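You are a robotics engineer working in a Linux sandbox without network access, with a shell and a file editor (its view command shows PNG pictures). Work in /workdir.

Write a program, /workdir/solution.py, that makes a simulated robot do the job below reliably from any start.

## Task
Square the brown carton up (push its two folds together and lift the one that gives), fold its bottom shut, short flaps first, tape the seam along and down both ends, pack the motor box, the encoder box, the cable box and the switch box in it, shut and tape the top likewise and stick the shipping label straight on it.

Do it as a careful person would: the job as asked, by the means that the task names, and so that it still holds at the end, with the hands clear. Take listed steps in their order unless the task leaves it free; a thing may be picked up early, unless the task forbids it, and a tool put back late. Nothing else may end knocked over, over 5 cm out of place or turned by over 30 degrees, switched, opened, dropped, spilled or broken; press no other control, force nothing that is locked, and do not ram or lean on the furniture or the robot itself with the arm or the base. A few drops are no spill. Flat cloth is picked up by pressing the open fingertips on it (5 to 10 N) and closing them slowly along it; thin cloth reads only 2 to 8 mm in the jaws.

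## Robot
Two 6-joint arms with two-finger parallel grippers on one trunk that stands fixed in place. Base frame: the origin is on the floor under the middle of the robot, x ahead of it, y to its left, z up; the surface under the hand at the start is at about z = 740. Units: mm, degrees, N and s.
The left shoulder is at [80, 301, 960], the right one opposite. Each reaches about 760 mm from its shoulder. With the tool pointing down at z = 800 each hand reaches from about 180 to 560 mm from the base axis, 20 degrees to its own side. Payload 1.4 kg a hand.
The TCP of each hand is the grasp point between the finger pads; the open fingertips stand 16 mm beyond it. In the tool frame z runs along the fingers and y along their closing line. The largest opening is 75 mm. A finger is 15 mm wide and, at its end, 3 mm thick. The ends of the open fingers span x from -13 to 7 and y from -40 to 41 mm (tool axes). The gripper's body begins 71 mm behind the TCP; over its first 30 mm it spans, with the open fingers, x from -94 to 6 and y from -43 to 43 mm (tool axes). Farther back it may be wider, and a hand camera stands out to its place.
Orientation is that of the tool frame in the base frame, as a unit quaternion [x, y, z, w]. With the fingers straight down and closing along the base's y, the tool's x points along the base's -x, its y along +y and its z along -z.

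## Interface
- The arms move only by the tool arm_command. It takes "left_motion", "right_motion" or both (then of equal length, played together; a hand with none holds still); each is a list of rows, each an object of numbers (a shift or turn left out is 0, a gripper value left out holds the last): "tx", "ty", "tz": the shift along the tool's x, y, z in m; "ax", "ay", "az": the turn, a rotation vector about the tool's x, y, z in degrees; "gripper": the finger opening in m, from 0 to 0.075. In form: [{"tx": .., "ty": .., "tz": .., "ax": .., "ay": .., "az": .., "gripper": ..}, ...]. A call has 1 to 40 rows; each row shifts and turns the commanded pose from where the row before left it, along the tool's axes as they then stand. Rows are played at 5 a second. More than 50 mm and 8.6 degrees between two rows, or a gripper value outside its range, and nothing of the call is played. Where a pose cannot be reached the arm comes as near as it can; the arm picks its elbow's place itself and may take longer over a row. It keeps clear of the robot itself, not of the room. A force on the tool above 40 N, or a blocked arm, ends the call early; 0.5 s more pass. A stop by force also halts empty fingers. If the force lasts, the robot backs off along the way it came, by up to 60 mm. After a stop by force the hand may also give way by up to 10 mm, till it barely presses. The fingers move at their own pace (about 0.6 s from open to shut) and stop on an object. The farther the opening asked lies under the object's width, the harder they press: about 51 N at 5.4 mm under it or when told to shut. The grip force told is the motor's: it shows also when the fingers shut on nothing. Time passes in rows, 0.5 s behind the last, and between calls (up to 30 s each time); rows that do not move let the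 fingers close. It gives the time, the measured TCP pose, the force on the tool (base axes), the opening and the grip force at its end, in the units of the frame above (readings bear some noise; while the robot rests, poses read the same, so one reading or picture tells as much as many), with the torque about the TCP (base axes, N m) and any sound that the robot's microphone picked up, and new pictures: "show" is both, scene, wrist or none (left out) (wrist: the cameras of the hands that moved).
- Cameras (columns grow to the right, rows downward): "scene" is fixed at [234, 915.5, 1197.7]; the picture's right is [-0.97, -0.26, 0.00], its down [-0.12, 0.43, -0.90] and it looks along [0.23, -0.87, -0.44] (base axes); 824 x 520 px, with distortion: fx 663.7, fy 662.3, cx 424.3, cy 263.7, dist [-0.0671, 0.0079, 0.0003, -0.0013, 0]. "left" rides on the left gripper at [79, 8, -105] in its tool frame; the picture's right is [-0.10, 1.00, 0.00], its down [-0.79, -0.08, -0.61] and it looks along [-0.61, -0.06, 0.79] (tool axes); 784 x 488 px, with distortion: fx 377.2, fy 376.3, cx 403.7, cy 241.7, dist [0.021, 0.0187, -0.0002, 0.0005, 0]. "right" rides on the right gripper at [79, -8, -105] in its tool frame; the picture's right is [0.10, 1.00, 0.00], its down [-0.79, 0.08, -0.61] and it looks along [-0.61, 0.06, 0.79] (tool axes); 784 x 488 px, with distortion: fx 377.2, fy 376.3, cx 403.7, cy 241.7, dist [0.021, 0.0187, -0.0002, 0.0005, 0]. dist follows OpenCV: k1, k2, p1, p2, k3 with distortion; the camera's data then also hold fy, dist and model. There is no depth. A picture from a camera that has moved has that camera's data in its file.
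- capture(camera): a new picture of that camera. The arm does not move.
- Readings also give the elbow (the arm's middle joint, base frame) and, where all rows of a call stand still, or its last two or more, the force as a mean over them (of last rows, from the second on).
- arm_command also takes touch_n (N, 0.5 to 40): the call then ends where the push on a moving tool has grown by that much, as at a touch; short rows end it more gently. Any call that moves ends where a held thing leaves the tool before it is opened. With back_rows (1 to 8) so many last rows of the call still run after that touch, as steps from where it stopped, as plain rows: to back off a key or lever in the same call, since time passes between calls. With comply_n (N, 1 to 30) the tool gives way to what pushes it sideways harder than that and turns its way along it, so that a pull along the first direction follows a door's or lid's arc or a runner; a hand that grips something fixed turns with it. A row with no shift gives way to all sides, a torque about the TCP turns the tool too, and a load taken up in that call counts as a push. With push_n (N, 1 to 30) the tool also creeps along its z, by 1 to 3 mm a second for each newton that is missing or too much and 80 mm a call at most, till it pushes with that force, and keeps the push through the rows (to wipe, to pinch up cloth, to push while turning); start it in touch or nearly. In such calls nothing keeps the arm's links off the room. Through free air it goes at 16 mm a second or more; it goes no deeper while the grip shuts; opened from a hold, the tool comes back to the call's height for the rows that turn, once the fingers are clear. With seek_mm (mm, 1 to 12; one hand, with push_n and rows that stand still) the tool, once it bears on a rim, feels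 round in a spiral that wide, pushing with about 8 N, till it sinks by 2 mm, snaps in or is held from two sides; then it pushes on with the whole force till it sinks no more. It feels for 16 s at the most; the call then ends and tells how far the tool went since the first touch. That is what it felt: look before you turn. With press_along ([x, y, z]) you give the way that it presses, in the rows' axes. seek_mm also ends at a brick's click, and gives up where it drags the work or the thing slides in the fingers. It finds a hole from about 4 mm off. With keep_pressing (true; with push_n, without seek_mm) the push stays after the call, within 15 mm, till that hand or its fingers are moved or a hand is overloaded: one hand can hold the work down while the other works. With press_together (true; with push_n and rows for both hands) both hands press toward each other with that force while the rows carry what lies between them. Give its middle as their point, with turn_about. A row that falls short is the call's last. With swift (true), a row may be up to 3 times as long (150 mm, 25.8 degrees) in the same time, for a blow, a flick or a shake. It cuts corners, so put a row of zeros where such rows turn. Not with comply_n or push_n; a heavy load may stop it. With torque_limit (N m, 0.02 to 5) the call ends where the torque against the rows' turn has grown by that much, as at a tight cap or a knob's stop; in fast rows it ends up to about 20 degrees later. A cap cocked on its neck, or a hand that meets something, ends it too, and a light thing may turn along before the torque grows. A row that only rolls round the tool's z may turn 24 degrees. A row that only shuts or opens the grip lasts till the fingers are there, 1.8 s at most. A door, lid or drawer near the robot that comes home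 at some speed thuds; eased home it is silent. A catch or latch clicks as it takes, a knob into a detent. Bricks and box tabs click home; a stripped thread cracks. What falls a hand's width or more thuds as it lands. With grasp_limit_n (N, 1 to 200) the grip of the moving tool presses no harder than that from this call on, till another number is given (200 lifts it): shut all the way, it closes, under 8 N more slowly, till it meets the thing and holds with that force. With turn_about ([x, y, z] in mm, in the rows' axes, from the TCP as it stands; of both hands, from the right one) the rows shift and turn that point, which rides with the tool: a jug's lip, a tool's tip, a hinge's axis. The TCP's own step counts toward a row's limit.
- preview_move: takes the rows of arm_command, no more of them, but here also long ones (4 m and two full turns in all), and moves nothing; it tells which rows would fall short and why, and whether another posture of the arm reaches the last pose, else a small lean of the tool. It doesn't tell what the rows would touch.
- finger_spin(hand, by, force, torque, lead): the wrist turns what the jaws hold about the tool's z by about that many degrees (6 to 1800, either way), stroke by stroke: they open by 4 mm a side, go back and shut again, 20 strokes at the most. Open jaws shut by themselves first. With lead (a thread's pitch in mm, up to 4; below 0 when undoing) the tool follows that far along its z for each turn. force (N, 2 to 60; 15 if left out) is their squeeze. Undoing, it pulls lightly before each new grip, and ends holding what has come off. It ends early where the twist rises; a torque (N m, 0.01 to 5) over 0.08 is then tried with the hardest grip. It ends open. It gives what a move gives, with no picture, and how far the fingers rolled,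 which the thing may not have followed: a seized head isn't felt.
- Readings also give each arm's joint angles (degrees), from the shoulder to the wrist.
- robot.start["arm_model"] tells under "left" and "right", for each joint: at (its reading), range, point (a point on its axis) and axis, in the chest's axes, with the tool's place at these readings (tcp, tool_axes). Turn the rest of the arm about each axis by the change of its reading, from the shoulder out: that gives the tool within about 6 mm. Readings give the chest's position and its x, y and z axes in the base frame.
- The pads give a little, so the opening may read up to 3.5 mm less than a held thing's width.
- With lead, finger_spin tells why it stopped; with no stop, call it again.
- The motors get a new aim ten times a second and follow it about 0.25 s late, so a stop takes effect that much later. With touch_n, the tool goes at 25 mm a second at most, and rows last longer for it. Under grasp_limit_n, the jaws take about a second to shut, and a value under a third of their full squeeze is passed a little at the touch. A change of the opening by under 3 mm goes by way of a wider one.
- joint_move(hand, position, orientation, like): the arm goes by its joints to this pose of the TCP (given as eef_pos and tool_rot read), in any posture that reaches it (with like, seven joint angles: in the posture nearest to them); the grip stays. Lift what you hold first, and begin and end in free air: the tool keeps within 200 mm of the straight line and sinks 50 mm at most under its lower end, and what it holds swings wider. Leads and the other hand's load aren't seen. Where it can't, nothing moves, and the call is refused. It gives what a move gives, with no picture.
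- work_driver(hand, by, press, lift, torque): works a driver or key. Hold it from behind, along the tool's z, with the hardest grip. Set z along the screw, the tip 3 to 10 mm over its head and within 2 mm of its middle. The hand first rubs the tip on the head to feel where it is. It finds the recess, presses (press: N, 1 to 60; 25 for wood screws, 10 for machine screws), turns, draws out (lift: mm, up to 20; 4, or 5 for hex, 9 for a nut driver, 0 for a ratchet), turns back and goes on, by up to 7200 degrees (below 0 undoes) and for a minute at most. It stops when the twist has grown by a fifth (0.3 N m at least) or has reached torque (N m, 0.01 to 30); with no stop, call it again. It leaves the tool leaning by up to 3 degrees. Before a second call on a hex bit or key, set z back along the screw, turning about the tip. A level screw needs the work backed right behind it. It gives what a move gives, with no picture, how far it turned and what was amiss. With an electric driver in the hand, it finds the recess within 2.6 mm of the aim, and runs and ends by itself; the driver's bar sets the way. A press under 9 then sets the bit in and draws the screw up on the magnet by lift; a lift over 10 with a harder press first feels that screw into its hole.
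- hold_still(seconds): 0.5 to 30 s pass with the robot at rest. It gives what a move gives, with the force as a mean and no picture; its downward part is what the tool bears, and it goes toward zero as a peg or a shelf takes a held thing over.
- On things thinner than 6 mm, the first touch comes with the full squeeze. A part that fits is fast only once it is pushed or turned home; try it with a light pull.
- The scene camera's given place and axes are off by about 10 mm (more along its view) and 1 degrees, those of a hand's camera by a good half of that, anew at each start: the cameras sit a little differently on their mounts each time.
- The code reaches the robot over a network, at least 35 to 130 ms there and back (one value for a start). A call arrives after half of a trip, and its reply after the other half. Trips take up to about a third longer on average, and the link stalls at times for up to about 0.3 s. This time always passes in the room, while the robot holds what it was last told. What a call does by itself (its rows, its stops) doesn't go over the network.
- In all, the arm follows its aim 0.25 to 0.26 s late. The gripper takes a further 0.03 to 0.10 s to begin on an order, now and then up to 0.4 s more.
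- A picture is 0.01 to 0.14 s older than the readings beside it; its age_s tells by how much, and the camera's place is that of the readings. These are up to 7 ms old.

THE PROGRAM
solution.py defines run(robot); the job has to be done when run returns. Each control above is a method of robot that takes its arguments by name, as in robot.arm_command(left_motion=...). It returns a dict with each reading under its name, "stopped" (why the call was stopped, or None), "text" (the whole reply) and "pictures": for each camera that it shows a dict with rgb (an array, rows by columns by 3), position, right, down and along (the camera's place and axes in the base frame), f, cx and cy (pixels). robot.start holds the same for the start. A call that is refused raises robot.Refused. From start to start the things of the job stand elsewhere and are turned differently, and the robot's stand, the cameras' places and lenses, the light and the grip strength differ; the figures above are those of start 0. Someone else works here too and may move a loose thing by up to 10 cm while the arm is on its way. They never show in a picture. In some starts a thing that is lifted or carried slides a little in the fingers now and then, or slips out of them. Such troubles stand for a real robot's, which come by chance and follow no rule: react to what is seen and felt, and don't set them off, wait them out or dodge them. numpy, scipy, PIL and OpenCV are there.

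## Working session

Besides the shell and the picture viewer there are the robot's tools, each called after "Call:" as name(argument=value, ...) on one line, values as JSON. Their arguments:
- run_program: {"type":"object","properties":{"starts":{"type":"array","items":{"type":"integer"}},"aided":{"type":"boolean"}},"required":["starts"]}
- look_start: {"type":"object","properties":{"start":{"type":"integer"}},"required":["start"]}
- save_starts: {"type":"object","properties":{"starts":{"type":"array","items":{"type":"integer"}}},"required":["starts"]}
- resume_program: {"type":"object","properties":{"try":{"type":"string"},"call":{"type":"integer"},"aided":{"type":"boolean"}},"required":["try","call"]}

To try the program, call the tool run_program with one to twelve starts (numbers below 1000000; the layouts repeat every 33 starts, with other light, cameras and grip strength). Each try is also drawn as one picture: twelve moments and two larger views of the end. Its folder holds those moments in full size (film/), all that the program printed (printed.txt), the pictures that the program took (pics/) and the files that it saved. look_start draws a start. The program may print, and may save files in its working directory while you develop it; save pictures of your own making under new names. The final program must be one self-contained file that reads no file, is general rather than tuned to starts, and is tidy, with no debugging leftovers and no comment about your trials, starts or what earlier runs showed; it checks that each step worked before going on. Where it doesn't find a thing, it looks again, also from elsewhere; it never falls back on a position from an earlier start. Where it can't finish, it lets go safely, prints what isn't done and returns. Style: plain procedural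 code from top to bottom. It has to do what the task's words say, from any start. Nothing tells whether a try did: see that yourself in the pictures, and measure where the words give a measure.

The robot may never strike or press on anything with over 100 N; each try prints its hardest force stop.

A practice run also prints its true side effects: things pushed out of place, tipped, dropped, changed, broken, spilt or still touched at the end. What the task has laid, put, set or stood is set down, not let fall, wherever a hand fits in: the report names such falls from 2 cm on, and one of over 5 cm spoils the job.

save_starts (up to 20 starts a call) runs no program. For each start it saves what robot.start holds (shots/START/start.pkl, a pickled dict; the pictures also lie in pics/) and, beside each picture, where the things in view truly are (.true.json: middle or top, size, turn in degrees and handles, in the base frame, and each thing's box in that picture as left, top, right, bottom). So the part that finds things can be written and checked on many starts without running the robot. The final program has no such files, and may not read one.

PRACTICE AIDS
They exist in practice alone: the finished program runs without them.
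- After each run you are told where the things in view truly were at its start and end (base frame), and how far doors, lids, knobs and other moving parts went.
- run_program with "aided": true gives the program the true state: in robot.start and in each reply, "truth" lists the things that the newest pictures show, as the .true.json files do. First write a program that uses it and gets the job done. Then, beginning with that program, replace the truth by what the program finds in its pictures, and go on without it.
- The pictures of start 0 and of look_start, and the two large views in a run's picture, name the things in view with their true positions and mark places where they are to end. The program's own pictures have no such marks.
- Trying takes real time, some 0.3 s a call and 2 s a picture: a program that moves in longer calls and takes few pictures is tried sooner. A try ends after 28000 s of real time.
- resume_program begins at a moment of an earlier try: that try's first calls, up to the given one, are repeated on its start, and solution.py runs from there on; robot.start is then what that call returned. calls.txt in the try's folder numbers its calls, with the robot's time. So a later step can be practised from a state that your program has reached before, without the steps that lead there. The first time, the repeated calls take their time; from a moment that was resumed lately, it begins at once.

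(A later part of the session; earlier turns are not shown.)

```bash
cd /workdir; cat src/motion.py
```

```text
from contextlib import suppress

import cv2
import numpy as np
from scipy.spatial.transform import Rotation

# ---------------------------------------------------------------- geometry

X, Y, Z = np.eye(3)
DOWN = np.diag([-1.0, 1.0, -1.0])
TABLE = 740.0
SIDES = ("left", "right")
SIGN = {"left": 1.0, "right": -1.0}
OTHER = {"left": "right", "right": "left"}


class Failed(Exception):
    """A step of the job did not work."""


class OutOfReach(Failed):
    """The robot cut a move short to keep clear of itself."""


def require(condition, trouble):
    if not condition:
        raise Failed(trouble)


def vec(*values):
    return np.array(values, float)


def unit(v):
    return v / np.linalg.norm(v)


def from_rotvec(degrees):
    return cv2.Rodrigues(np.radians(degrees))[0]


def turn(axis, degrees):
    return from_rotvec(axis * degrees)


def rotvec(R):
    return np.degrees(Rotation.from_matrix(R).as_rotvec())


def cross(a, b):
    return vec(a[1] * b[2] - a[2] * b[1], a[2] * b[0] - a[0] * b[2], a[0] * b[1] - a[1] * b[0])


def heading(degrees):
    return vec(np.cos(np.radians(degrees)), np.sin(np.radians(degrees)), 0)


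def bearing(v):
    return np.degrees(np.arctan2(v[1], v[0]))


def wrap(degrees, period=360.0):
    return (degrees + period / 2) % period - period / 2


def tool(along, camera_side):
    """Tool orientation with the fingers along one direction and the camera toward another."""
    z = unit(np.asarray(along, float))
    x = unit(camera_side - z * np.dot(camera_side, z))
    return np.column_stack([x, cross(z, x), z])


def leaning(azimuth, tilt, roll=0):
    """Tool orientation with the fingers tilted from straight down toward an azimuth, the camera under them."""
    return turn(Z, azimuth) @ turn(Y, -tilt) @ DOWN @ turn(Z, roll)


def shifted(pose, shift):
    return pose[0] + shift, pose[1]


def at(point, R, local=(0, 0, 13)):
    """The tool pose that puts a point given in the tool frame on a point of the room."""
    return np.asarray(point, float) - R @ np.asarray(local, float), R


# ---------------------------------------------------------------- arm model

SHOULDER = {"left": vec(60, 300, 960), "right": vec(60, -300, 960)}
UPPER_ARM, FOREARM, FOREARM_BEND, WRIST_LINK, HAND, TCP_OFFSET = 264.0, 252.2, 13.75, 74.0, 166.3, 44.0
FINGERTIP = vec(0, 0, 13)
JOINT_LOW = vec(-148, -88, 16, -88, -88, -118)
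JOINT_HIGH = vec(148, 118, 175, 88, 88, 118)
JOINT_STIFFNESS = vec(80, 80, 80, 10, 10, 10)  # N m per radian
JOINT_SAG = vec(0, 0.11, 0.05, 0.55, 0.55, 0)  # degrees per N m that the motors do not read
# An arm's errors: the zeros of its joints, the place of its shoulder, its sag, and its camera's place and turn.
ZEROS, SEAT, SAG, CAMERA_PLACE, CAMERA_TURN = slice(0, 6), slice(6, 9), 9, slice(10, 13), slice(13, 16)

state = {}


def shoulder_of(side):
    return SHOULDER[side] + state["errors"][side][SEAT]


def unread(q, errors):
    """How much farther the joints have turned than their motors read."""
    upper, fore, slope, yaw = np.radians((q[1], q[1] + q[2] - FOREARM_BEND, q[1] + q[2] + q[3], q[4]))
    wrist = (0.8 + 0.63 * np.cos(yaw)) * np.sin(slope)
    elbow = wrist + 4.45 * np.sin(fore)
    weight = vec(0, elbow + 7.25 * np.sin(upper), elbow, wrist, 0.63 * np.cos(slope) * np.sin(yaw), 0)
    return errors[ZEROS] + (1 + errors[SAG]) * JOINT_SAG * weight


def joints_for(side, p, R):
    """Azimuth, shoulder, elbow, pitch, yaw and roll for a tool pose; the elbow goes under its limit out of reach."""
    w = p - HAND * R[:, 2] - TCP_OFFSET * R[:, 0] - shoulder_of(side)
    azimuth = bearing(w)
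    out, across, z = heading(azimuth), heading(azimuth + 90), R[:, 2]
    slope = (np.arctan2(z @ out, z[2]) + np.pi / 4) % (2 * np.pi) - np.pi / 4
    x0 = cross(across, np.sin(slope) * out + np.cos(slope) * Z)
    roll = np.arctan2(R[:, 0] @ cross(z, x0), R[:, 0] @ x0)
    a = w @ out - 20 - WRIST_LINK * np.sin(slope)
    b = w[2] - WRIST_LINK * np.cos(slope)
    c = (a * a + b * b - UPPER_ARM ** 2 - FOREARM ** 2) / (2 * UPPER_ARM * FOREARM)
    bend = np.arccos(np.clip(c, -1, 1))
    shoulder = np.degrees(np.arctan2(a, b) - np.arctan2(FOREARM * np.sin(bend), UPPER_ARM + FOREARM * np.cos(bend)))
    elbow = np.degrees(bend) + FOREARM_BEND
    return vec(azimuth, shoulder, elbow - 100 * max(c - 1, 0), np.degrees(slope) - shoulder - elbow,
               np.degrees(np.arcsin(np.clip(z @ across, -1, 1))), np.degrees(roll))


def pose_for(side, q):
    def link(angle):
        return np.sin(np.radians(angle)) * heading(q[0]) + np.cos(np.radians(angle)) * Z

    slope = q[1] + q[2] + q[3]
    w = (shoulder_of(side) + 20 * heading(q[0]) + UPPER_ARM * link(q[1])
         + FOREARM * link(q[1] + q[2] - FOREARM_BEND) + WRIST_LINK * link(slope))
    R = turn(Z, q[0]) @ turn(Y, slope) @ turn(X, -q[4]) @ turn(Z, q[5])
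    return w + HAND * R[:, 2] + TCP_OFFSET * R[:, 0], R


def margin(side, p, R):
    """Degrees that the tightest joint has left at a tool pose; negative out of reach."""
    q = joints_for(side, p, R) - state["errors"][side][ZEROS]
    return min((q - JOINT_LOW).min(), (JOINT_HIGH - q).min())


def give(side, q, push, local):
    """How far the joints give, in degrees, when a point of the tool pushes with a force."""
    places = [p + R @ local for p, R in (pose_for(side, q + step) for step in np.r_[np.zeros((1, 6)), 0.01 * np.eye(6)])]
    torques = (np.array(places[1:]) - places[0]) @ push / 1000 / np.radians(0.01)
    return np.degrees(torques / JOINT_STIFFNESS)


def pressing(side, pose, push, local=FINGERTIP):
    """The pose to ask of the soft arm so that it stands at this pose while a point of the tool pushes with a force."""
    check_reach(side, [pose])
    q = joints_for(side, *pose)
    return pose_for(side, q + give(side, q, push, local))


# ---------------------------------------------------------------- motion

def read_pose(side):
    r = state["reading"]
    return np.array(r[side + "_eef_pos"], float), Rotation.from_quat(r[side + "_tool_rot"]).as_matrix()


def read_joints(side):
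    a, s = state["reading"][side + "_joint angles"], SIGN[side]
    return vec(-s * a[0], a[1], a[3], a[4], s * (a[5] - 90), -s * a[6])


def measured(side):
    """Where the tool truly is: the motors' readings, corrected by the calibration."""
    q = read_joints(side)
    return pose_for(side, q + unread(q, state["errors"][side]))


def resync(side):
    state["aim"][side], state["sent"][side] = measured(side), read_pose(side)


def opening(side):
    return state["reading"][side + "_gripper_width"]


def force(side):
    r = state["reading"]
    return np.array(r.get(side + "_mean force", r[side + "_wrist_force"]), float)


def aim(side):
    return state["aim"][side]


def camera_axes(shot):
    return np.column_stack([shot["right"], shot["down"], shot["along"]])


def begin(robot):
    state.update(robot=robot, reading=robot.start, aim={}, sent={}, room={}, mount={}, load=dict.fromkeys(SIDES),
                 errors={side: np.zeros(16) for side in SIDES}, carried={side: [] for side in SIDES},
                 greys={side: [] for side in SIDES}, heard="", size={}, box=None, packed=[], jumbled=False, jammed=False,
                 gun_held=False, gun_touched=False)
    for side in SIDES:
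        resync(side)
        (p, R), shot = pose_for(side, read_joints(side)), robot.start["pictures"][side]
        state["mount"][side] = R.T @ (shot["position"] - p), R.T @ camera_axes(shot)


def between(a, b, t):
    return a[0] + t * (b[0] - a[0]), a[1] @ from_rotvec(t * rotvec(a[1].T @ b[1]))


def check_reach(side, poses):
    for p, R in poses:
        require(margin(side, p, R) > -6, f"the {side} hand cannot reach {np.round(p)}")


def command_for(side, pose):
    """What to ask of the motors for a true tool pose, given the load in the hand and the calibration."""
    q, errors = joints_for(side, *pose), state["errors"][side]
    if state["load"][side]:
        q = q + give(side, q, *state["load"][side])
    return shifted(pose_for(side, np.clip(q - unread(q, errors), JOINT_LOW, JOINT_HIGH)), -errors[SEAT])


def step_between(a, b):
    return np.r_[a[1].T @ (b[0] - a[0]) / 1000, rotvec(a[1].T @ b[1])]


def order(control, **arguments):
    """Work a control of the robot; returns why it fell short, or None."""
    try:
        reply = state["reading"] = control(**arguments)
    except state["robot"].Refused as why:
        return Failed(f"a move was refused: {why}")
    state["heard"] += reply.get("heard") or ""
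    if reply["stopped"]:
        return Failed(f"a move was stopped: {reply['stopped']}")
    return OutOfReach("an arm could not go where it was sent") if "out of reach" in reply["text"] else None


def play(paths, grips=None, grip_at=0.0, **options):
    """Play one pose per row for each hand in paths."""
    for side, path in paths.items():
        check_reach(side, path)
    rows = {side: [] for side in paths}
    for poses in zip(*paths.values()):
        legs = {side: (state["sent"][side], command_for(side, pose)) for side, pose in zip(paths, poses)}
        steps = [step_between(*leg) for leg in legs.values()]
        parts = 1 + int(max(max(np.linalg.norm(s[:3]) / 0.0495, np.linalg.norm(s[3:]) / 8.5) for s in steps))
        for (side, (a, b)), pose in zip(legs.items(), poses):
            for k in range(parts):
                step = step_between(between(a, b, k / parts), between(a, b, (k + 1) / parts))
                rows[side].append(dict(zip(("tx", "ty", "tz", "ax", "ay", "az"), map(float, step))))
            state["aim"][side], state["sent"][side] = pose, b
    for side, width in (grips or {}).items():
        rows[side][int(grip_at * len(rows[side]))]["gripper"] = float(np.clip(width, 0, 75)) / 1000
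    for first in range(0, len(rows[side]), 40):
        motions = {side + "_motion": rows[side][first:first + 40] for side in rows}
        trouble = order(state["robot"].arm_command, **motions, **options)
        if trouble:
            for side in paths:
                resync(side)
            raise trouble


def move(speed=200, spin=39, grips=None, **arguments):
    """Move hands in straight lines through their waypoints, in step; speed in mm/s, spin in degrees/s."""
    ways = {side: arguments.pop(side) for side in SIDES if side in arguments}
    ways = {side: [aim(side)] + (way if isinstance(way, list) else [way]) for side, way in ways.items()}
    paths = {side: [] for side in ways}
    for k in range(1, max(map(len, ways.values()))):
        legs = {side: (way[min(k - 1, len(way) - 1)], way[min(k, len(way) - 1)]) for side, way in ways.items()}
        seconds = max(max(np.linalg.norm(b[0] - a[0]) / speed, np.linalg.norm(rotvec(a[1].T @ b[1])) / spin)
                      for a, b in legs.values())
        count = max(1, int(np.ceil(seconds * 5)))
        for side, (a, b) in legs.items():
            paths[side] += [between(a, b, (i + 1) / count) for i in range(count)]
    play(paths, grips, **arguments)


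def grip(rows=1, **widths):
    options = {key: widths.pop(key) for key in list(widths) if key not in SIDES}
    play({side: [aim(side)] * rows for side in widths}, widths, **options)


def both(poses):
    """Waypoints for move, from a list of poses by hand."""
    return {side: [pose[side] for pose in poses] for side in poses[0]}


def wait(seconds):
    order(state["robot"].hold_still, seconds=seconds)


def tip(side, local=FINGERTIP):
    p, R = measured(side)
    return p + R @ local


def picture(camera):
    return state["robot"].capture(camera=camera)["pictures"][camera]


# ---------------------------------------------------------------- free paths
# Arms, hands and what they carry are sets of balls (x, y, z, radius); the things in the room are upright blocks.

FINGER_BALLS = [(-4, 0, 6, 10), (-3, 3, -12, 11), (-26, 3, -14, 11), (-4, 6, -32, 13), (-26, 6, -32, 13), (-46, 6, -34, 12),
                (-6, 8, -54, 15), (-36, 8, -54, 15), (-64, 8, -55, 14)]
HAND_BALLS = ([(x, y, -86, 21) for x in (-10, -44, -78) for y in (-27, 0, 27)] + [(-44, 0, z, 33) for z in (-120, -150, -180)]
              + [(84, 0, -112, 28), (50, 0, -120, 11), (20, 0, -127, 11)])
REST = {"left": (vec(290, 330, 1040), leaning(-25, 25)), "right": (vec(290, -330, 1040), leaning(25, 25))}
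FIXTURES = {"table": (vec(500, 0, 0), 0, 600, 900, TABLE), "platform": (vec(0, 0, 0), 0, 156, 430, 890),
            **{side + " shoulder": (SHOULDER[side], 0, 46, 46, 1000) for side in SIDES}}


def body(side, joints, widths):
    """The balls of one arm for each row of joint angles and finger openings."""
    a = np.radians(joints)
    slope = a[:, 1] + a[:, 2] + a[:, 3]

    def link(angle):
        return np.column_stack([np.sin(angle) * np.cos(a[:, 0]), np.sin(angle) * np.sin(a[:, 0]), np.cos(angle)])

    shoulder = shoulder_of(side) + 20 * link(np.full(len(a), np.pi / 2))
    elbow = shoulder + UPPER_ARM * link(a[:, 1])
    bend = elbow + FOREARM * link(a[:, 1] + a[:, 2] - np.radians(FOREARM_BEND))
    wrist = bend + WRIST_LINK * link(slope)
    links = ([shoulder + t * (elbow - shoulder) for t in (0.5, 0.75, 1)]
             + [bend - back * link(a[:, 1] + a[:, 2]) for back in range(0, 246, 35)]
             + [(bend + wrist) / 2] + [wrist + out * link(slope - np.pi / 2) for out in (0, 25, 50, 72)])
    R = (Rotation.from_euler("ZYX", np.column_stack([a[:, 0], slope, -a[:, 4]])) * Rotation.from_rotvec(a[:, 5:] * Z)).as_matrix()
    hand = np.array([(x, s * y, z, r) for x, y, z, r in FINGER_BALLS for s in (1, -1)] + HAND_BALLS + state["carried"][side], float)
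    spread = np.r_[np.tile((0.5, -0.5), len(FINGER_BALLS)), np.zeros(len(hand) - 2 * len(FINGER_BALLS))]
    local = hand[:, :3] + vec(TCP_OFFSET, 0, HAND) + np.outer(widths, spread)[..., None] * Y
    placed = wrist[:, None] + local @ R.transpose(0, 2, 1)
    return np.concatenate([placed, np.stack(links, 1)], 1), np.r_[hand[:, 3], [38] * 12, [33] * 4]


def gaps_to(blocks, points, radii):
    """For each row of balls, how far it stays from each block (middle, yaw, half length, half width, top)."""
    gaps = []
    for middle, yaw, half_length, half_width, top in blocks:
        d = points - middle
        over = np.stack([abs(d @ heading(yaw)) - half_length, abs(d @ heading(yaw + 90)) - half_width, points[..., 2] - top])
        gaps.append((np.linalg.norm(np.maximum(over, 0), axis=0) + np.minimum(over.max(0), 0) - radii).min(1))
    return np.column_stack(gaps)


def room_gaps(points, radii, ignore=()):
    return gaps_to([block for name, block in {**FIXTURES, **state["room"]}.items() if name not in ignore], points, radii)


def fits(side, poses, width, ignore=(), gap=-2.0):
    """Whether a hand reaches all these poses without touching anything but the things named."""
    if any(margin(side, *pose) < 2 for pose in poses):
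        return False
    joints = np.array([joints_for(side, *pose) for pose in poses])
    return room_gaps(*body(side, joints, np.full(len(poses), width)), ignore).min() > gap


def gaps_along(joints, widths, moving):
    bodies = {side: body(side, joints[side], widths[side]) for side in SIDES}
    (a, ra), (b, rb) = bodies.values()
    squares = (a * a).sum(2)[:, :, None] + (b * b).sum(2)[:, None] - 2 * a @ b.transpose(0, 2, 1)
    between_arms = (np.sqrt(np.maximum(squares, 0)) - ra[:, None] - rb).min((1, 2))
    return np.column_stack([between_arms] + [room_gaps(*bodies[side]) for side in moving])


def free_path(ends, widths, moving, clearance=24.0):
    """Joint angles from start to goal for both arms, bent by a random search till they clear the room and each other."""
    t = np.linspace(0, 1, 41)
    waves = np.sin(np.pi * np.outer(t, (1, 2, 3)))

    def path(bends):
        joints = {side: a + np.outer(t, b - a) for side, (a, b) in ends.items()}
        for side, bend in zip(moving, bends):
            low, high = JOINT_LOW + state["errors"][side][ZEROS] + 1, JOINT_HIGH + state["errors"][side][ZEROS] - 1
            joints[side] = np.clip(joints[side] + waves @ bend, np.minimum(low, joints[side]), np.maximum(high, joints[side]))
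        return joints

    bends = np.zeros((len(moving), 3, 6))
    gaps = gaps_along(path(bends), widths, moving)
    needed = np.minimum(clearance, np.minimum(gaps[0] - 2 + 60 * t[:, None], gaps[-1] - 2 + 60 * (1 - t[:, None])))

    def judge(bends):
        joints = path(bends)
        lack = np.maximum(needed - gaps_along(joints, widths, moving), 0)
        return lack.sum() + 0.03 * sum(np.linalg.norm(np.diff(joints[side], axis=0), axis=1).sum() for side in moving), lack.max()

    (best, lack), random, spare = judge(bends), np.random.default_rng(0), 0
    for _ in range(2500):
        if lack < 1 and spare <= 0:
            break
        trial = bends * random.choice((1, 1, 0.9)) + (random.normal(size=bends.shape) * random.choice((2, 6, 18))
                                                      * (random.random(bends.shape) < 0.3) / vec(1, 2, 3)[:, None])
        spare = 80 if lack >= 1 else spare - 1
        cost, trial_lack = judge(trial)
        if cost < best:
            bends, best, lack = trial, cost, trial_lack
    require(lack < clearance - 4, "no free path for the arms")
    return path(bends)


def swing(grips=None, **goals):
    """Move hands to their goals on a path that keeps clear of everything."""
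    for side, goal in goals.items():
        check_reach(side, [goal])
    starts = {side: joints_for(side, *(aim(side) if side in goals else measured(side))) for side in SIDES}
    ends = {side: (starts[side], joints_for(side, *goals[side]) if side in goals else starts[side]) for side in SIDES}
    widths = {side: (opening(side), (grips or {}).get(side, opening(side))) for side in SIDES}
    widths = {side: np.repeat((a, max(a, b), b), (12, 25, 4)) for side, (a, b) in widths.items()}
    joints = free_path(ends, widths, list(goals))
    ways = {side: [pose_for(side, q) for q in joints[side][1:-1]] + [goals[side]] for side in goals}
    paths, last = {side: [] for side in ways}, {side: aim(side) for side in ways}
    for k in range(40):
        steps = [step_between(last[side], way[min(k + 1, 39)]) for side, way in ways.items()]
        if k == 39 or any(np.linalg.norm(s[:3]) > 0.046 or np.linalg.norm(s[3:]) > 8 for s in steps):
            for side, way in ways.items():
                paths[side].append(way[k])
                last[side] = way[k]
    play(paths, grips, grip_at=0.35)


def rest(*sides):
    swing(**{side: REST[side] for side in sides or SIDES})


def settle(side):
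    """After a stop the pose that the motors aim at is known only roughly; name it to them anew."""
    p, R = state["sent"][side]
    order(state["robot"].joint_move, hand=side, position=p.tolist(), orientation=Rotation.from_matrix(R).as_quat().tolist(),
          like=state["reading"][side + "_joint angles"])


def get_clear():
    """Draw both hands back and up from whatever they may touch."""
    state["aim"] = {side: measured(side) for side in SIDES}
    for back, up in ((25, 10), (25, 45), (0, 60)):
        poses = {side: (p - back * (not state["carried"][side]) * R[:, 2] + up * Z, R) for side, (p, R) in state["aim"].items()}
        poses = {side: pose if pose[0][2] < 1080 and margin(side, *pose) > 0 else aim(side) for side, pose in poses.items()}
        with suppress(Failed):
            move(speed=120, **poses)
    for side in SIDES:
        with suppress(Failed):
            rest(side)
            settle(side)
```

```bash
cd /workdir; cat src/carton.py
```

```text
# ---------------------------------------------------------------- squaring and moving the carton

LONG, WIDE = 240.0, 170.0  # from fold to fold
SQUARE_YAW, TAPING_YAW = -90.0, -35.0


def axes_of(yaw):
    """Level directions along the carton's length (to the robot's right) and across it (away from the robot)."""
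    return heading(yaw), heading(yaw + 90)


def apart(local=FINGERTIP):
    return np.linalg.norm(tip("right", local) - tip("left", local))


def require_held(span, local=FINGERTIP, tolerance=20):
    """Check that the fingertips stand as far apart as the carton between them is long."""
    dev_note('apart', apart(local), span)
    require(abs(apart(local) - span) < tolerance, "the hands have no hold of the carton")


def reaching(side, spot, R, axis, local=FINGERTIP):
    """The pose at a spot, leant about an axis as far as the arm's reach calls for."""
    poses = [at(spot, turn(axis, lean) @ R, local) for lean in range(0, 41, 2)]
    return max(poses, key=lambda pose: min(margin(side, *pose), 14))


def right_fold(fold, yaw, angle):
    return fold + (LONG + WIDE * np.cos(np.radians(angle))) * heading(yaw) + WIDE * np.sin(np.radians(angle)) * Z


def squeeze_poses(fold, yaw, angle, push, straddle=False, gap=0.0, lift=0.0):
    """Both hands on the carton's two folds, with the short walls raised to an angle; fold is the left one.

    The flat carton gives only if the left fingertip pushes low on its fold and the right finger overhangs the other."""
    u, frame, rise = heading(yaw), turn(Z, yaw + 90), np.clip((angle - 15) / 45, 0, 1)
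    corner = right_fold(fold, yaw, angle)
    along = unit(corner - fold)
    spot = fold - (3 + 2 * rise + gap) * u + (7 * rise - 5 + lift) * Z
    left = pressing("left", reaching("left", spot, frame @ turn(X, -24 - 12 * rise) @ DOWN, u), push * along - min(push, 4 - 3 * rise) * Z)
    if straddle:
        outer = vec(0, -37.5, 14)
        spot = corner + (6 - 10 * np.clip((90 - angle) / 20, 0, 1)) * u - 15 * Z
        return {"left": left, "right": pressing("right", at(spot, frame @ turn(X, 20) @ leaning(0, 25), outer), -push * along, outer)}
    spot = corner + (6 + gap) * u + (lift - 9 - 6 * rise) * Z
    return {"left": left, "right": pressing("right", reaching("right", spot, frame @ turn(X, 19 * rise - 4) @ DOWN, u), -push * along)}


def left_fold(middle, yaw, angle=0):
    return middle - (LONG + WIDE * np.cos(np.radians(angle))) / 2 * heading(yaw) + 4 * Z


def on_the_way(fold, yaw, angle):
    """The left fold's place and the carton's yaw as it is squared and slid to its station."""
    goal = state["square"] - LONG / 2 * heading(SQUARE_YAW) + 4 * Z
    return fold + (goal - fold) * np.clip((angle - 20) / 60, 0, 1), yaw + (SQUARE_YAW - yaw) * np.clip((angle - 45) / 45, 0, 1)


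def rising(fold, yaw, angles, most):
    """Waypoints that raise the short walls through these angles, with the push that each needs."""
    return both([squeeze_poses(*on_the_way(fold, yaw, angle), angle, min(most, 4.2 / np.sin(np.radians(angle)))) for angle in angles])


def take_folds(middle, yaw, angle):
    """Set the closed fingertips on the two folds of the carton as it lies; returns the left fold."""
    fold, gap, low = left_fold(middle, yaw, angle), 9 + angle / 3, max(angle - 6, 1.4)
    swing(grips={"left": 0, "right": 0}, **squeeze_poses(fold, yaw, low, 0, gap=gap, lift=110))
    require_still_there(SIDES, STAGES[state["stage"]], "card", middle, yaw, "carton")
    move(**squeeze_poses(fold, yaw, low, 0, gap=gap, lift=14))
    move(speed=30, **squeeze_poses(fold, yaw, low, 0, gap=gap, lift=-5))
    move(speed=50, **squeeze_poses(fold, yaw, low, 6))
    require_held(np.linalg.norm(right_fold(fold, yaw, angle) - fold) + 9, tolerance=20 + angle / 2)
    return fold


def crack_open(fold, yaw):
    """Push the two folds together and lift the right one; push harder for as long as the carton stays flat."""
    angles = (9, 11, 14, 17, 20, 25, 30, 35)
    for push in (17, 21, 25):
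        move(speed=70, **both([squeeze_poses(fold, yaw, 8, now) for now in (6, push, push, push)]))
        move(speed=80, **rising(fold, yaw, angles, push))
        dev_note('cracked', push, apart())
        if apart() < 408:
            return
        move(speed=80, **rising(fold, yaw, angles[::-1], 7))
    move(speed=50, **both([squeeze_poses(fold, yaw, 1.4, 4), squeeze_poses(fold, yaw, 1.4, 0, gap=9)]))
    raise Failed("the carton does not give")


def raise_walls(fold, yaw, first):
    """Raise the short walls while sliding the carton to the station, and bend them past square so that they stay."""
    goal, _ = on_the_way(fold, yaw, 90)
    move(speed=80, **rising(fold, yaw, range(first + 5, 91, 5), 17))
    dev('arc')
    require_held(292, tolerance=30)
    wait(2)
    back = [squeeze_poses(goal, SQUARE_YAW, angle, push) for angle, push in ((70, 1.5), (50, 0.5), (35, 0), (20, 0))]
    move(speed=150, **both(back))
    dev('back')
    seat = squeeze_poses(goal, SQUARE_YAW, 30, 0, True)
    move(right=[shifted(aim("right"), vec(0, -15, 60)), shifted(seat["right"], vec(0, -15, 80))])
    grip(2, right=75)
    move(speed=100, right=shifted(seat["right"], vec(0, -10, 0)))
    dev('seat')
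    move(speed=120, **both([squeeze_poses(goal, SQUARE_YAW, angle, 3, True) for angle in (35, 45, 55, 65, 75, 85, 94)]))
    dev('94')

    def on_top(angle, down, along=0.0):
        u, inner = heading(SQUARE_YAW), vec(0, 39, 14)
        spot = goal + (LONG - 68) * u + WIDE * (np.cos(np.radians(angle)) * u + np.sin(np.radians(angle)) * Z) + 3 * Z
        R = turn(X, np.interp(angle, (94, 125), (20, 3))) @ leaning(0, 25)
        return pressing("right", at(spot, R, inner), -down * Z - along * u, inner)

    move(speed=60, right=on_top(94, 7, 2))
    move(left=[shifted(aim("left"), vec(0, 30, 50)), shifted(aim("left"), vec(0, 130, 150))])
    dev('top')
    move(speed=100, right=[on_top(100, 7, 1.5), on_top(110, 6.5, 0.5), on_top(120, 5), on_top(128, 5), on_top(135, 5)])
    dev('135')
    wait(3)
    move(speed=100, right=[on_top(125, 2), on_top(112, 1), on_top(100, 0), shifted(on_top(90, 0), 50 * Z)])


def wall_hold(side, point, yaw, spread, pitch, gap=0.0, push=0.0):
    """Open fingertips on a short wall; the fingers are spread from its normal and pitched about it."""
    u, v = axes_of(yaw)
    n, a, b, ends = SIGN[side] * u, np.radians(spread), np.radians(pitch), vec(7, 0, 14)
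    R = tool(np.cos(a) * n + np.sin(a) * (np.cos(b) * v - np.sin(b) * Z), n)
    return pressing(side, at(point - (LONG / 2 + 4 + gap) * n, R, ends), push * (n + 0.1 * Z), ends)


def quarter_turn(middle, yaw, below, ahead, grasp):
    """Take the carton by its short walls and roll it away from the robot by 90 degrees, onto the station.

    below and ahead tell how far it reaches from its walls' middle, grasp where it is held (ahead, up)."""
    def hold(t, lift=0.0, gap=0.0, push=0.0, ease=0.0):
        a, heading_now = np.radians(90 * t), yaw + (SQUARE_YAW - yaw) * t
        point = middle + (state["square"] - middle) * t + (below * np.cos(a) + ahead * np.sin(a) + lift) * Z
        point = point + turn(heading(heading_now), -90 * t) @ (grasp[0] * heading(heading_now + 90) + grasp[1] * Z)
        spread = 34 + 14 * t * (ahead < 60)
        return {side: wall_hold(side, point, heading_now, spread, 30 + 90 * t - ease, gap, push) for side in SIDES}

    swing(grips={"left": 75, "right": 75}, **hold(0, 60, 55))
    move(**hold(0, 0, 28))
    move(speed=60, **hold(0, push=6))
    dev('held')
    require_held(248, vec(7, 0, 14))
    move(speed=120, spin=30, **both([hold(t, 22, push=6) for t in np.linspace(0, 1, 13)]))
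    move(speed=40, **hold(1, -3, push=6))
    dev('down')
    require_held(248, vec(7, 0, 14))
    move(speed=80, **both([hold(1, 0, 25), hold(1, 25, 55, ease=15), hold(1, 90, 90, ease=45)]))


def slide(middle, yaw, goal, goal_yaw, height, drag=0.7, squeeze=6):
    """Slide the standing carton to another place and heading between two closed fingertips."""
    def hold(t, gap=0.0, push=0.0):
        u, v = axes_of(yaw + (goal_yaw - yaw) * t)
        poses = {}
        for side, spread, pitch, roll in (("left", 55, 95, 90), ("right", 62, 42, -60)):
            n, a, b = SIGN[side] * u, np.radians(spread), np.radians(pitch)
            R = tool(np.cos(a) * n + np.sin(a) * (np.cos(b) * v - np.sin(b) * Z), n) @ turn(Z, roll)
            spot = middle + (goal - middle) * t + (height - TABLE) * Z - (LONG / 2 + 6 + gap) * n
            poses[side] = pressing(side, at(spot, R), push * n - (t > 0) * (push > 0) * drag * SIGN[side] * np.sign(goal_yaw - yaw) * v)
        return poses

    swing(grips={"left": 0, "right": 0}, **hold(0, 28))
    move(speed=50, **both([hold(0, -4), hold(0, push=2), hold(0, push=squeeze)]))
    require_held(252)
    move(speed=90, spin=25, **both([hold(t, push=squeeze) for t in np.linspace(0, 1, 9)[1:]]))
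    dev('slid')
    dev_note('slid', apart())
    move(speed=80, **hold(1, 26))


# ---------------------------------------------------------------- flaps

def on_flap(hinge, inward, angle, radius, gap):
    """A point off the outer face of a flap that is bent in by an angle, and that face's normal."""
    a = np.radians(angle)
    normal = np.sin(a) * Z - np.cos(a) * inward
    return hinge + radius * (np.sin(a) * inward + np.cos(a) * Z) + gap * normal, normal


def bending(angle):
    """The share of its full resistance that a flap puts up at an angle."""
    return min(1.0, (angle + 2) / 17)


def fold_short_flaps(middle, yaw, top, packed):
    """Bend the short flaps far in and hold them, so that they spring back to about level; boxes stop the right one early."""
    u, _ = axes_of(yaw)

    def hands(angle, push=0.0, radius=58, gap=8):
        poses = {}
        for side in SIDES:
            n, own = SIGN[side] * u, min(angle, 107) if packed and side == "right" else angle
            tilt = np.radians(np.interp(own, (90, 150), (30, 16)))
            spot, normal = on_flap(middle + (top - 6.5 - TABLE) * Z - LONG / 2 * n, n, own, radius, gap)
            poses[side] = pressing(side, at(spot, tool(np.sin(tilt) * n - np.cos(tilt) * Z, -n), (-3, 0, 13)),
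                                   -push * normal - 5 * (own < angle and push > 0) * Z)
        return poses

    swing(grips={"left": 0, "right": 0}, **hands(0, radius=85, gap=65))
    move(**hands(0, gap=22))
    move(speed=100, **both([hands(angle, 4.3 * bending(angle)) for angle in (0, *np.linspace(15, 154, 10))]))
    dev('short')
    wait(5)
    move(speed=120, **both([hands(angle) for angle in (134, 112, 90, 70)] + [hands(45, radius=75, gap=35)]))
    move(**{side: shifted(aim(side), vec(0, 90 * SIGN[side], 30)) for side in SIDES})


def far_flap_pose(middle, yaw, top, angle, push=0.0, along=-45, radius=66, gap=3, width=44):
    """The left hand astride the far flap: the pad of its outer finger bends it, the other lands on the near flap."""
    u, v = axes_of(yaw)
    spot, normal = on_flap(middle + (top - 2.5 - TABLE) * Z + along * u + 86.5 * v, -v, angle, radius, gap)
    return pressing("left", at(spot - width / 2 * v, leaning(yaw, 40)), -push * normal)


def fold_long_flaps(middle, yaw, top, packed):
    """Shut the near flap, then the far one; the left hand stays to hold both.

    While the near one is pushed, the left hand braces the empty carton at its far flap. On the packed carton it
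    presses the right short flap, which would stand in the way, down on the boxes."""
    u, v = axes_of(yaw)

    def near(angle, push=0.0, radius=62, gap=5, pull=0.0, tilt=50 if packed else 40):
        spot, normal = on_flap(middle + (top - 2.5 - TABLE) * Z + 12 * u - 86.5 * v, v, angle, radius, gap)
        return pressing("right", at(spot, leaning(yaw + 101, tilt, 40)), pull * v - push * normal)

    def near_held(push=17.0, pull=0.0):
        return near(90, push, gap=2, pull=pull, tilt=39)

    def far(angle, push=0.0, **how):
        return far_flap_pose(middle, yaw, top, angle, push, **how)

    def brace(push=0.0, radius=45, gap=3):
        return far(0, push, along=10, radius=radius, gap=gap, width=60)

    def hold_down(angle, push=0.0, gap=5):
        spot, _ = on_flap(middle + (top - 6.5 - TABLE) * Z + LONG / 2 * u + 36 * v, -u, angle, 62, gap)
        return pressing("left", at(spot, leaning(yaw, 29), (-3, 0, 13)), -push * Z)

    angles = (0, 8, 16, 24, 32, 40, 50, 60, 70, 80, 90)
    pushes = [near(a, 7.5 * bending(a)) for a in angles[:-2]] + [near(80, 9, gap=3), near(90, 11, gap=2)]
    if packed:
        swing(grips={"left": 0, "right": 0}, left=shifted(hold_down(60), 85 * Z), right=near(0, radius=100, gap=50))
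        move(speed=130, left=hold_down(60, gap=20), right=near(0, gap=20))
        move(speed=70, left=[hold_down(70, 2), hold_down(90, 4), hold_down(106, 17)])
        move(speed=60, right=pushes)
        move(speed=130, left=[hold_down(95), shifted(hold_down(90), 110 * Z)])
        move(left=far(0, radius=125, gap=14), grips={"left": 44})
        move(speed=110, left=far(0, radius=61, gap=12), right=near_held())
    else:
        swing(grips={"left": 60, "right": 0}, left=brace(radius=135, gap=22), right=near(0, radius=100, gap=50))
        move(left=brace(gap=22), right=near(0, gap=20))
        move(speed=60, left=[brace(max(7 * bending(a) * np.cos(np.radians(a + 12)), 0.7)) for a in angles], right=pushes)
        move(speed=110, left=[far(0, along=10, gap=10), far(0, gap=10)], right=near_held(), grips={"left": 44})
    dev('near90')
    angles = (0, 8, 16, 26, 38, 50, 65, 80)
    move(speed=70, left=[far(a, 8.5 * bending(a)) for a in angles],
         right=[near_held(pull=7 * bending(a) * np.cos(np.radians(a))) for a in angles])
    dev('far80')
    move(speed=60, left=far(90, 18, gap=2))
    dev_note('held flaps', tip("left")[2] - top, tip("right")[2] - top)
    state["jammed"] = max(tip(side)[2] for side in SIDES) > top + 16
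    require(not state["jammed"], "the long flaps did not go down")
    off = near_held(0)
    move(speed=150, right=[off, shifted(off, 40 * Z - 20 * v), shifted(off, 70 * Z - 150 * v)])
```

```bash
cd /workdir; cat src/job.py src/find.py
```

```text
# ---------------------------------------------------------------- the job

TRIES = 4


def station(xs, y, yaw, half_width):
    """The first of these places at which the carton keeps clear of the instruction board."""
    rim = block(np.linspace(-124, 124, 9), np.linspace(-half_width, half_width, 9), (20,))
    x = next((x for x in xs if gaps_to([state["room"]["board", 0]], placed(rim, (x, y, yaw))[None], 0).min() > 12), xs[-1])
    return vec(x, y, TABLE)


def plan_room():
    """Choose where the carton is to stand, and note which part of the table it and the hands need."""
    middle, yaw = state["planned_for"] = state["carton"]
    state["square"] = station(np.arange(np.clip(middle[0] - 45, 400, 435), 355, -5), 20, SQUARE_YAW, 136)
    for end, x in (("bottom", 405), ("top", 430)):
        state[end] = station(np.arange(x, x - 35, -5), -10, TAPING_YAW, 89)
    state["needed"] = [(vec(600, -200, 0), 0, 500, 375, 900), (state["square"] + vec(25, 135, 0), 0, 65, 140, 900)]
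    for angle in (2, 30, 45, 60, 75, 90):
        (fold, heading_now), length = on_the_way(left_fold(middle, yaw), yaw, angle), LONG + WIDE * np.cos(np.radians(angle))
        u, v = axes_of(heading_now)
        state["needed"] += [(fold + length / 2 * u, heading_now, length / 2 + 4 * (angle > 2), 134 + 8 * (angle > 2), 900),
                            (fold - 24 * u + 15 * v, heading_now, 26, 45, 900)]
    state["needed"].append((middle + 225 * heading(yaw), yaw, 22, 40, 900))


def make_gun_ready():
    for _ in range(3):
        find_gun(state["room"]["roll"][0])
        dev_gun()
        if gun_is_ready(*state["gun"]):
            return
        shift_gun(*gun_parking())
    raise Failed("the tape gun does not stay where it is put")


def put_gun_back():
    goal, goal_yaw = state["gun_at_first"]
    for _ in range(3):
        find_gun(state["room"]["roll"][0])
        dev_gun()
        if np.linalg.norm(state["gun"][0] - goal) < 20 and abs(state["gun"][1] - goal_yaw) < 10:
            return
        shift_gun(goal, goal_yaw)
    raise Failed("the tape gun does not stay where it is put")


def make_room():
    """Move the tape gun and the boxes out of the way of the carton."""
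    plan_room()
    find_lost_boxes()
    rest("left")
    make_gun_ready()
    rest("right")
    for _ in range(12):
        names = [name for name in BOX_SIZE if in_the_way(name, *state["room"][name][:2])]
        if not names:
            return
        move_a_box(names)
    raise Failed("the boxes are still in the way")


def square_up():
    middle, yaw = carton(*OPENINGS)
    angle = OPENINGS[state["stage"]]
    if state["stage"] == "a tube":
        return
    if angle == 0 and np.linalg.norm(middle - state["planned_for"][0]) > 15:
        make_room()
    fold = take_folds(middle, yaw, angle)
    if angle == 0:
        crack_open(fold, yaw)
    raise_walls(fold, yaw, angle or 35)
    note_carton("a tube", state["square"], SQUARE_YAW)
    carton(*OPENINGS)
    require(state["stage"] == "a tube", "the carton did not stay square")


def turn_over(before, after, below, ahead, grasp):
    place = carton(before, after)
    if state["stage"] == before:
        quarter_turn(*place, below, ahead, grasp)
        note_carton(after, state["square"], SQUARE_YAW)
        carton()


def bring_to(station_name):
    """Slide the standing carton to a station."""
    goal, goal_yaw = state[station_name], SQUARE_YAW if station_name == "square" else TAPING_YAW
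    off, turned = (25, 6) if station_name == "square" else (14, 3.5)
    for _ in range(4):
        middle, yaw = carton()
        if np.linalg.norm(middle - goal) < off and abs(yaw - goal_yaw) < turned:
            return
        slide(middle, yaw, goal, goal_yaw, *((812, 1.5, 9) if state["packed"] else (890, 0.7, 6)))
        note_carton(state["stage"], goal, goal_yaw)
    raise Failed("the carton does not go where it is pushed")


def fold_short(end, top):
    bring_to("square")
    fold_short_flaps(*carton(), top, end == "top")
    note_carton(f"half shut at the {end}", *state["carton"])
    require(not flaps_stand(find_carton(state["stage"]), end, "open", "half shut"), "a short flap sprang back up")


def shut_and_tape(end, top):
    half_shut, shut = f"half shut at the {end}", f"shut at the {end}"
    carton(half_shut, shut)
    if state["jammed"]:
        fold_short(end, top)
    make_gun_ready()
    bring_to(end)
    fold_long_flaps(*carton(), top, end == "top")
    note_carton(shut, *state["carton"])
    find_carton(shut, sides=["right"])
    take_gun()
    bare = lay_tape(*state["carton"], top)
    rest("left")
    lay_gun_down()
    require(not bare, "no tape went on " + " and ".join(bare))
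    require(not flaps_stand(find_carton(shut), end, "half shut", "shut"), "the tape does not hold the flaps")


def pack(name):
    bring_to("square")
    rest("right")
    find_lost_boxes()
    for _ in range(8):
        if name in state["packed"]:
            return
        taking = best_grasp(name, *state["room"][name][:2], PACKING_GRASPS)
        if taking is None:
            move_a_box([name])
        elif pick_box(name, *taking):
            lower_into_carton(name, taking[1])
            note_carton(state["stage"], *state["carton"])
    raise Failed(f"the {name} cannot be taken up")


JOB = [("finding the things", survey), ("making room", make_room), ("squaring the carton", square_up),
       ("turning its bottom up", turn_over, "a tube", "open at the bottom", 89, 136, (0, 20)),
       ("folding the short bottom flaps", fold_short, "bottom", INVERTED_TOP),
       ("shutting and taping the bottom", shut_and_tape, "bottom", INVERTED_TOP),
       ("sliding the carton back", bring_to, "square"),
       ("turning it on its side", turn_over, "shut at the bottom", "lying on its side", 136, 89, (-20, 0)),
       ("turning it upright", turn_over, "lying on its side", "open at the top", 89, 54, (-30, 25)),
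       *((f"packing the {name}", pack, name) for name in BOX_SIZE),
       ("folding the short top flaps", fold_short, "top", UPRIGHT_TOP),
       ("shutting and taping the top", shut_and_tape, "top", UPRIGHT_TOP),
       ("putting the tape gun back", put_gun_back), ("sliding the carton back", bring_to, "square"),
       ("taking the label", take_label), ("laying it on the carton", lay_label), ("pressing it down", press_label),
       ("clearing the hands", rest)]


def let_go():
    """Take the hands out of the way and put down what they hold."""
    state["seen"] = False
    if state["box"] and not holds_box():
        state["box"], state["carried"]["left"], state["lost_at"] = None, [], vec(*tip("left")[:2], TABLE)
    if state["gun_held"] and not holds_gun():
        state["gun_held"], state["carried"]["right"], state["load"]["right"] = False, [], None
        note_gun(*state["gun"])
    get_clear()
    with suppress(Failed):
        if state["gun_held"]:
            lay_gun_down()
        if state["box"]:
            set_box_down(*state["box"])


def persist(step, *arguments):
    for _ in range(TRIES):
        try:
            step(*arguments)
            return True
        except Exception as trouble:
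            print(f"Trouble: {trouble}.")
            let_go()
    return False


def run(robot):
    begin(robot)
    for k, (_, *step) in enumerate(JOB):
        if not persist(*step):
            print("Not done: " + "; ".join(name for name, *_ in JOB[k:]) + ".")
            return
    print("The carton is packed, taped and labelled.")


# ---------------------------------------------------------------- calibration and survey

FLAT_CARTON = [np.array([(u, v, z) for u, z in ((-206, 0), (-206, 7), (-35, 11), (35, 0), (204.5, 5), (203, 11))
                         for v in (-135.5, 135.5)])]
GUN_RED = [disc(133, 25.5, 36, (54,)), block((-60, 68), (-11, 11), (12, 46))]
LABEL_ON_FEEDER = [block((-38, 38), (-57, 57), (75,))]
BOARD_LEAN = np.radians(27)
BOARD_DRAWINGS = [np.array([(a, b * np.sin(BOARD_LEAN), b * np.cos(BOARD_LEAN)) for a, b in outline]) for outline in (
    ((54, 13), (54, 79), (147, 79), (147, 13)), ((-149, 36), (-149, 64), (-117, 86), (-55, 64), (-55, 36), (-87, 14)))]
BOX_SIZE = {"motor box": (100, 55, 40), "encoder box": (75, 50, 35), "cable box": (85, 52, 28), "switch box": (70, 45, 30)}
# Joint angles of the right arm, mirrored for the left one, that show the table from many sides.
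SURVEY = [(-15, -8, 91, 78, 5, -14), (12, 20, 62, 70, 0, 0), (56, -25, 105, 75, -13, -103), (-13, 17, 102, 74, 48, -102),
          (59, -39, 158, 21, -26, -101), (-2, -40, 150, 42, 31, -95), (27, 39, 70, 76, 14, -71), (-27, 1, 127, 69, 44, -30),
          (21, -6, 120, 55, 19, -5), (16, 30, 88, 64, 34, 59), (13, -37, 155, 23, 33, 99), (70, -40, 142, 46, -28, 102),
          (-42, 3, 98, 69, 28, -69)]
MIRROR = {"left": vec(-1, 1, 1, 1, -1, -1), "right": np.ones(6)}
ERROR_SPREADS = np.r_[0.6, 0.8, 0.8, 2.5, 2.5, 2.5, 2.5, 2.5, 2.5, 0.3, 7, 7, 7, 0.6, 0.6, 0.6]
FINGER_ENDS = np.array([(6.8, -40.2, 16), (6.8, 40.2, 16)])


def finger_ends(views):
    """The pixels at which one hand's views show the ends of its open fingers."""
    dark = (np.mean([view["masks"]["dark"] for view in views], axis=0) > 0.6).astype(np.uint8)
    patches, ends = cv2.connectedComponents(cv2.morphologyEx(dark, cv2.MORPH_OPEN, np.ones((3, 3), np.uint8)))[1], []
    for x, y in project(views[0], state["mount"][views[0]["side"]], FINGER_ENDS).astype(int):
        near = patches[y - 70:y + 70, x - 75:x + 75]
        rows, columns = np.nonzero(near == 1 + np.bincount(near[-1], minlength=2)[1:].argmax())
        ends.append((x - 75 + columns[rows < rows[0] + 4].mean(), y - 70 + rows[0]))
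    return np.array(ends)


def calibrate(views):
    """Fit both arms' errors to the outline of the flat carton in all views; returns its place, or None."""
    homes = {side: joints_for(side, vec(280, 300 * SIGN[side], 750), DOWN) for side in SIDES}
    own = {side: [view for view in views if view["side"] == side] for side in SIDES}
    ends = {side: finger_ends(own[side]) for side in SIDES}

    def errors_in(x):
        """The arms read true where they touch the table in front of their shoulders."""
        errors = {"left": x[3:19].copy(), "right": x[19:].copy()}
        for side, q in homes.items():
            errors[side][SEAT] -= pose_for(side, q + unread(q, errors[side]))[0] - pose_for(side, q)[0]
        return errors

    def unpack(x):
        errors = errors_in(x)
        return [(camera_pose(view, errors[view["side"]]), x[:3]) for view in views]

    def finger_misses(x):
        return np.concatenate([project(own[side][0], mount_of(side, errors), FINGER_ENDS) - ends[side]
                               for side, errors in zip(SIDES, (x[3:19], x[19:]))]).ravel()

    place = search(views[::3], FLAT_CARTON, "card", around((400, 0), -90, 160, 80, (-30, 0, 30)), (32, 16, 8))[0]
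    x, _, fitting = adjust([(view, FLAT_CARTON, "card") for view in views], np.r_[place, np.zeros(32)],
                           np.r_[50, 50, 20, ERROR_SPREADS, ERROR_SPREADS], unpack, (44, 40, 30, 20, 12, 8, 5), finger_misses)
    dev_fit("calibration", x, finger_misses(x), fitting, len(views))
    if fitting < 0.7:
        return None
    state["errors"] = errors_in(x)
    for side in SIDES:
        resync(side)
    for view in views:
        view["free"] = unhidden(view)
    return x[:3]


def lying_carton(angle):
    """The carton as a tube on its side, its short walls raised to an angle."""
    lean, height = 85 * np.cos(np.radians(angle)), 8 + 170 * np.sin(np.radians(angle))
    return [np.r_[block((-124 - lean, 124 - lean), (-135.5, 135.5), (0,)), block((lean - 124, lean + 124), (-135.5, 135.5), (height,))]]


def standing_carton(top, open_flaps):
    height = top - TABLE
    flaps = [block((-120, 120), (v - 2, v + 2), (height, height + 82)) for v in (-87, 87)]
    return [block((-124, 124), (-89, 89), (0, height + 79 * (open_flaps == 4)))] + flaps * (open_flaps == 2)


INVERTED_TOP, UPRIGHT_TOP = 930.0, 848.0
OPENINGS = {"flat": 0, "a little open": 20, "half open": 40, "nearly square": 60, "a tube": 84}
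STAGES = {**{stage: lying_carton(angle) if angle else FLAT_CARTON for stage, angle in OPENINGS.items()},
          "lying on its side": [block((-124, 124), (-136, 54), (0, 178))],
          **{f"{how} at the {end}": standing_carton(top, open_flaps) for end, top in (("bottom", INVERTED_TOP), ("top", UPRIGHT_TOP))
             for how, open_flaps in (("open", 4), ("half shut", 2), ("shut", 0))}}


def box_shape(size):
    return [block((-size[0] / 2, size[0] / 2), (-size[1] / 2, size[1] / 2), (0, size[2]))]


def box_in(views, name):
    """A box's place; it is noted whether it lies on its base or on its side."""
    length, width, height = BOX_SIZE[name]
    starts = starts_at([spot for spot in spots_of(views, BOX_COLOUR[name], height / 2) if spot[1] > -200], (0, 45, 90, 135))
    fitting, place = best_fit(views, box_shape(BOX_SIZE[name]), BOX_COLOUR[name], starts)
    state["size"][name] = BOX_SIZE[name]
    if fitting < 0.7:
        on_side, other_place = best_fit(views, box_shape((length, height, width)), BOX_COLOUR[name], starts)
        if on_side > fitting + 0.2:
            fitting, place, state["size"][name] = on_side, other_place, (length, height, width)
    return place if fitting > 0.5 else None


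def gun_in(views):
    spots = [spot for spot in spots_of(views, "gun red", 54, 1000, 7000) if spot[1] < -100]
    return locate(views, GUN_RED, "gun red", starts_at(spots, range(-30, 91, 30), (133, 25.5)), 0.45)


def label_in(views):
    return locate(views, LABEL_ON_FEEDER, "white", starts_at(spots_of(views, "white", 75, 1000, 12000), (-120, -90, -60)))


def board_in(views):
    spots = [spot for spot in spots_of(views, "card", 41, 1500, 9000) if spot[0] > 450]
    return locate(views, BOARD_DRAWINGS, "card", starts_at(spots, (-105, -90, -75), (100, 21)), 0.45, 8)


def ball_in(views):
    spots = starts_at(spots_of(views, "yellow", 37, 1000, 6000), (0,))
    ball = [np.concatenate([disc(0, 0, 33 * np.cos(a), (37 + 33 * np.sin(a),)) for a in np.radians((-30, 0, 30, 60, 89))])]
    return locate(views, ball, "yellow", spots, 0.3, 8)


GRID = block(range(160, 900, 10), range(-700, 700, 10), (TABLE,))


def bare_table(views):
    """For each point of the grid, whether most views that face it show the bare table top there."""
    votes = 0
    for view in views:
        camera = camera_pose(view)
        pixels = (project(view, camera, GRID) / COARSE).astype(np.float32)
        facing = ((GRID - camera[0]) @ camera[1][:, 2] > 40) & (np.linalg.norm(GRID - camera[0], axis=1) < 2 * (camera[0][2] - TABLE))
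        votes = votes + facing * cv2.remap(layer(view, "grey")[1], pixels[None], None, cv2.INTER_NEAREST)[0]
    return votes > 0


def is_table(spot):
    return state["table"][np.linalg.norm(GRID - spot, axis=1) < 50].mean() > 0.85


def note_box(name, middle, yaw):
    length, width, height = state["size"][name]
    state["room"][name] = (middle, yaw, length / 2, width / 2, TABLE + height)


def note_gun(handle, yaw):
    state["gun"], frame = (handle, yaw), turn(Z, yaw)
    if not state["gun_touched"]:
        state["gun_at_first"] = state["gun"]
    state["room"].update(roll=(handle + frame @ vec(133, 25, 0), yaw, 50, 50, TABLE + 58),
                         handle=(handle + frame @ vec(10, 0, 0), yaw, 72, 12, TABLE + 47),
                         roller=(handle + frame @ vec(210, -18, 0), yaw, 38, 28, TABLE + 55))


def note_label(middle, yaw):
    state["label"], state["room"]["feeder"] = (middle, yaw), (middle + 14 * heading(yaw + 90), yaw, 60, 72, TABLE + 75)


def note_carton(stage, middle, yaw, seen=False):
    length, width, height = abs(np.concatenate(STAGES[stage])).max(0)
    state["room"]["carton"] = (middle, yaw, length, width, TABLE + height)
    state.update(stage=stage, carton=(middle, yaw), seen=seen)


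def carton_views(sides=SIDES, azimuth=66, distance=455):
    middle, *_, top = state["room"]["carton"]
    target = middle + (top - TABLE) / 2 * Z
    elevation = np.interp(target[2], (750, 800, 870), (52, 44, 35))
    return look_from(**{side: view_pose(side, target, distance, -azimuth * SIGN[side], elevation, 25 * SIGN[side]) for side in sides})


def find_carton(*stages, sides=SIDES):
    """Look for the carton near where it was, and note which of these stages it shows; returns the views."""
    views = []
    for azimuth, distance in ((66, 455), (36, 505), (81, 505)):
        views += carton_views(sides, azimuth, distance)
        fits_found = []
        for stage in stages:
            fits_found.append((*best_fit(views, STAGES[stage], "card", around(*state["carton"], turns=(-20, 0, 20)), 5), stage))
            if fits_found[-1][0] > 0.75:
                break
        fitting, place, stage = max(fits_found, key=lambda fit: fit[0])
        if fitting > 0.45:
            note_carton(stage, *on_table(place), seen=True)
            dev_carton(views)
            return views
    raise Failed("the carton is not " + " or ".join(stages))


def carton(*other_stages):
    """The carton's place; it is looked for unless it has been seen since it was last touched."""
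    if not state["seen"]:
        find_carton(*dict.fromkeys((state["stage"], *other_stages)))
    return state["carton"]


def flaps_stand(views, end, how, folded):
    """Whether the views show the flaps that stand up at one stage and are folded at the next."""
    middle, yaw = state["carton"]
    share = max(coverage([view], STAGES[f"{how} at the {end}"], (*middle[:2], yaw), "card", STAGES[f"{folded} at the {end}"]) for view in views)
    dev_note('flaps', how, share)
    return share > 0.65


def find_box(name, near):
    targets = [near, vec(350, 330, TABLE), vec(600, 400, TABLE), vec(600, 120, TABLE), vec(260, 100, TABLE)]
    note_box(name, *on_table(find(name, "left", targets, 330, lambda views: box_in(views, name))))


def find_gun(near):
    note_gun(*on_table(find("tape gun", "right", [near], 380, gun_in)))


def find_label(near):
    note_label(*on_table(find("label", "right", [near + 75 * Z], 260, label_in)))


def survey():
    """Look round with both hands, calibrate the arms and note where everything is."""
    state["room"] = {"things": (vec(500, 0, 0), 0, 600, 900, 830), "board": (vec(900, 0, 0), 0, 345, 320, 1010)}
    views, flat = [], None
    for tilt in (0, 8):
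        for q in SURVEY:
            views += look_from(**{side: pose_for(side, (q - tilt * np.eye(6)[3]) * MIRROR[side]) for side in SIDES})
        flat = calibrate(views)
        if flat is not None:
            break
    require(flat is not None, "the flat carton is nowhere to be seen")
    note_carton("flat", *on_table(flat))
    for name in BOX_SIZE:
        place = box_in(views, name)
        if place is None:
            find_box(name, vec(450, 300, TABLE))
        else:
            note_box(name, *on_table(place))
    for place, note, look_again, near in ((gun_in(views), note_gun, find_gun, vec(430, -350, TABLE)),
                                          (label_in(views), note_label, find_label, vec(650, -350, TABLE))):
        if place is None:
            look_again(near)
        else:
            note(*on_table(place))
    board, ball = board_in(views), ball_in(views)
    foot, yaw = on_table(find("instruction board", "right", [vec(700, 0, 800)], 450, board_in) if board is None else board)
    del state["room"]["things"], state["room"]["board"]
    for step in range(6):
        front = 44 * step * np.tan(BOARD_LEAN)
        state["room"]["board", step] = (foot + (193 + front) / 2 * heading(yaw + 90), yaw, 210, (193 - front) / 2, TABLE + 44 * (step + 1))
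    if ball is not None:
        state["room"].update(dish=(on_table(ball)[0], 0, 60, 60, TABLE + 22), ball=(on_table(ball)[0], 0, 33, 33, TABLE + 70))
    state["table"] = bare_table(views) | (gaps_to(state["room"].values(), GRID[:, None], 0).min(1) < 25)
```

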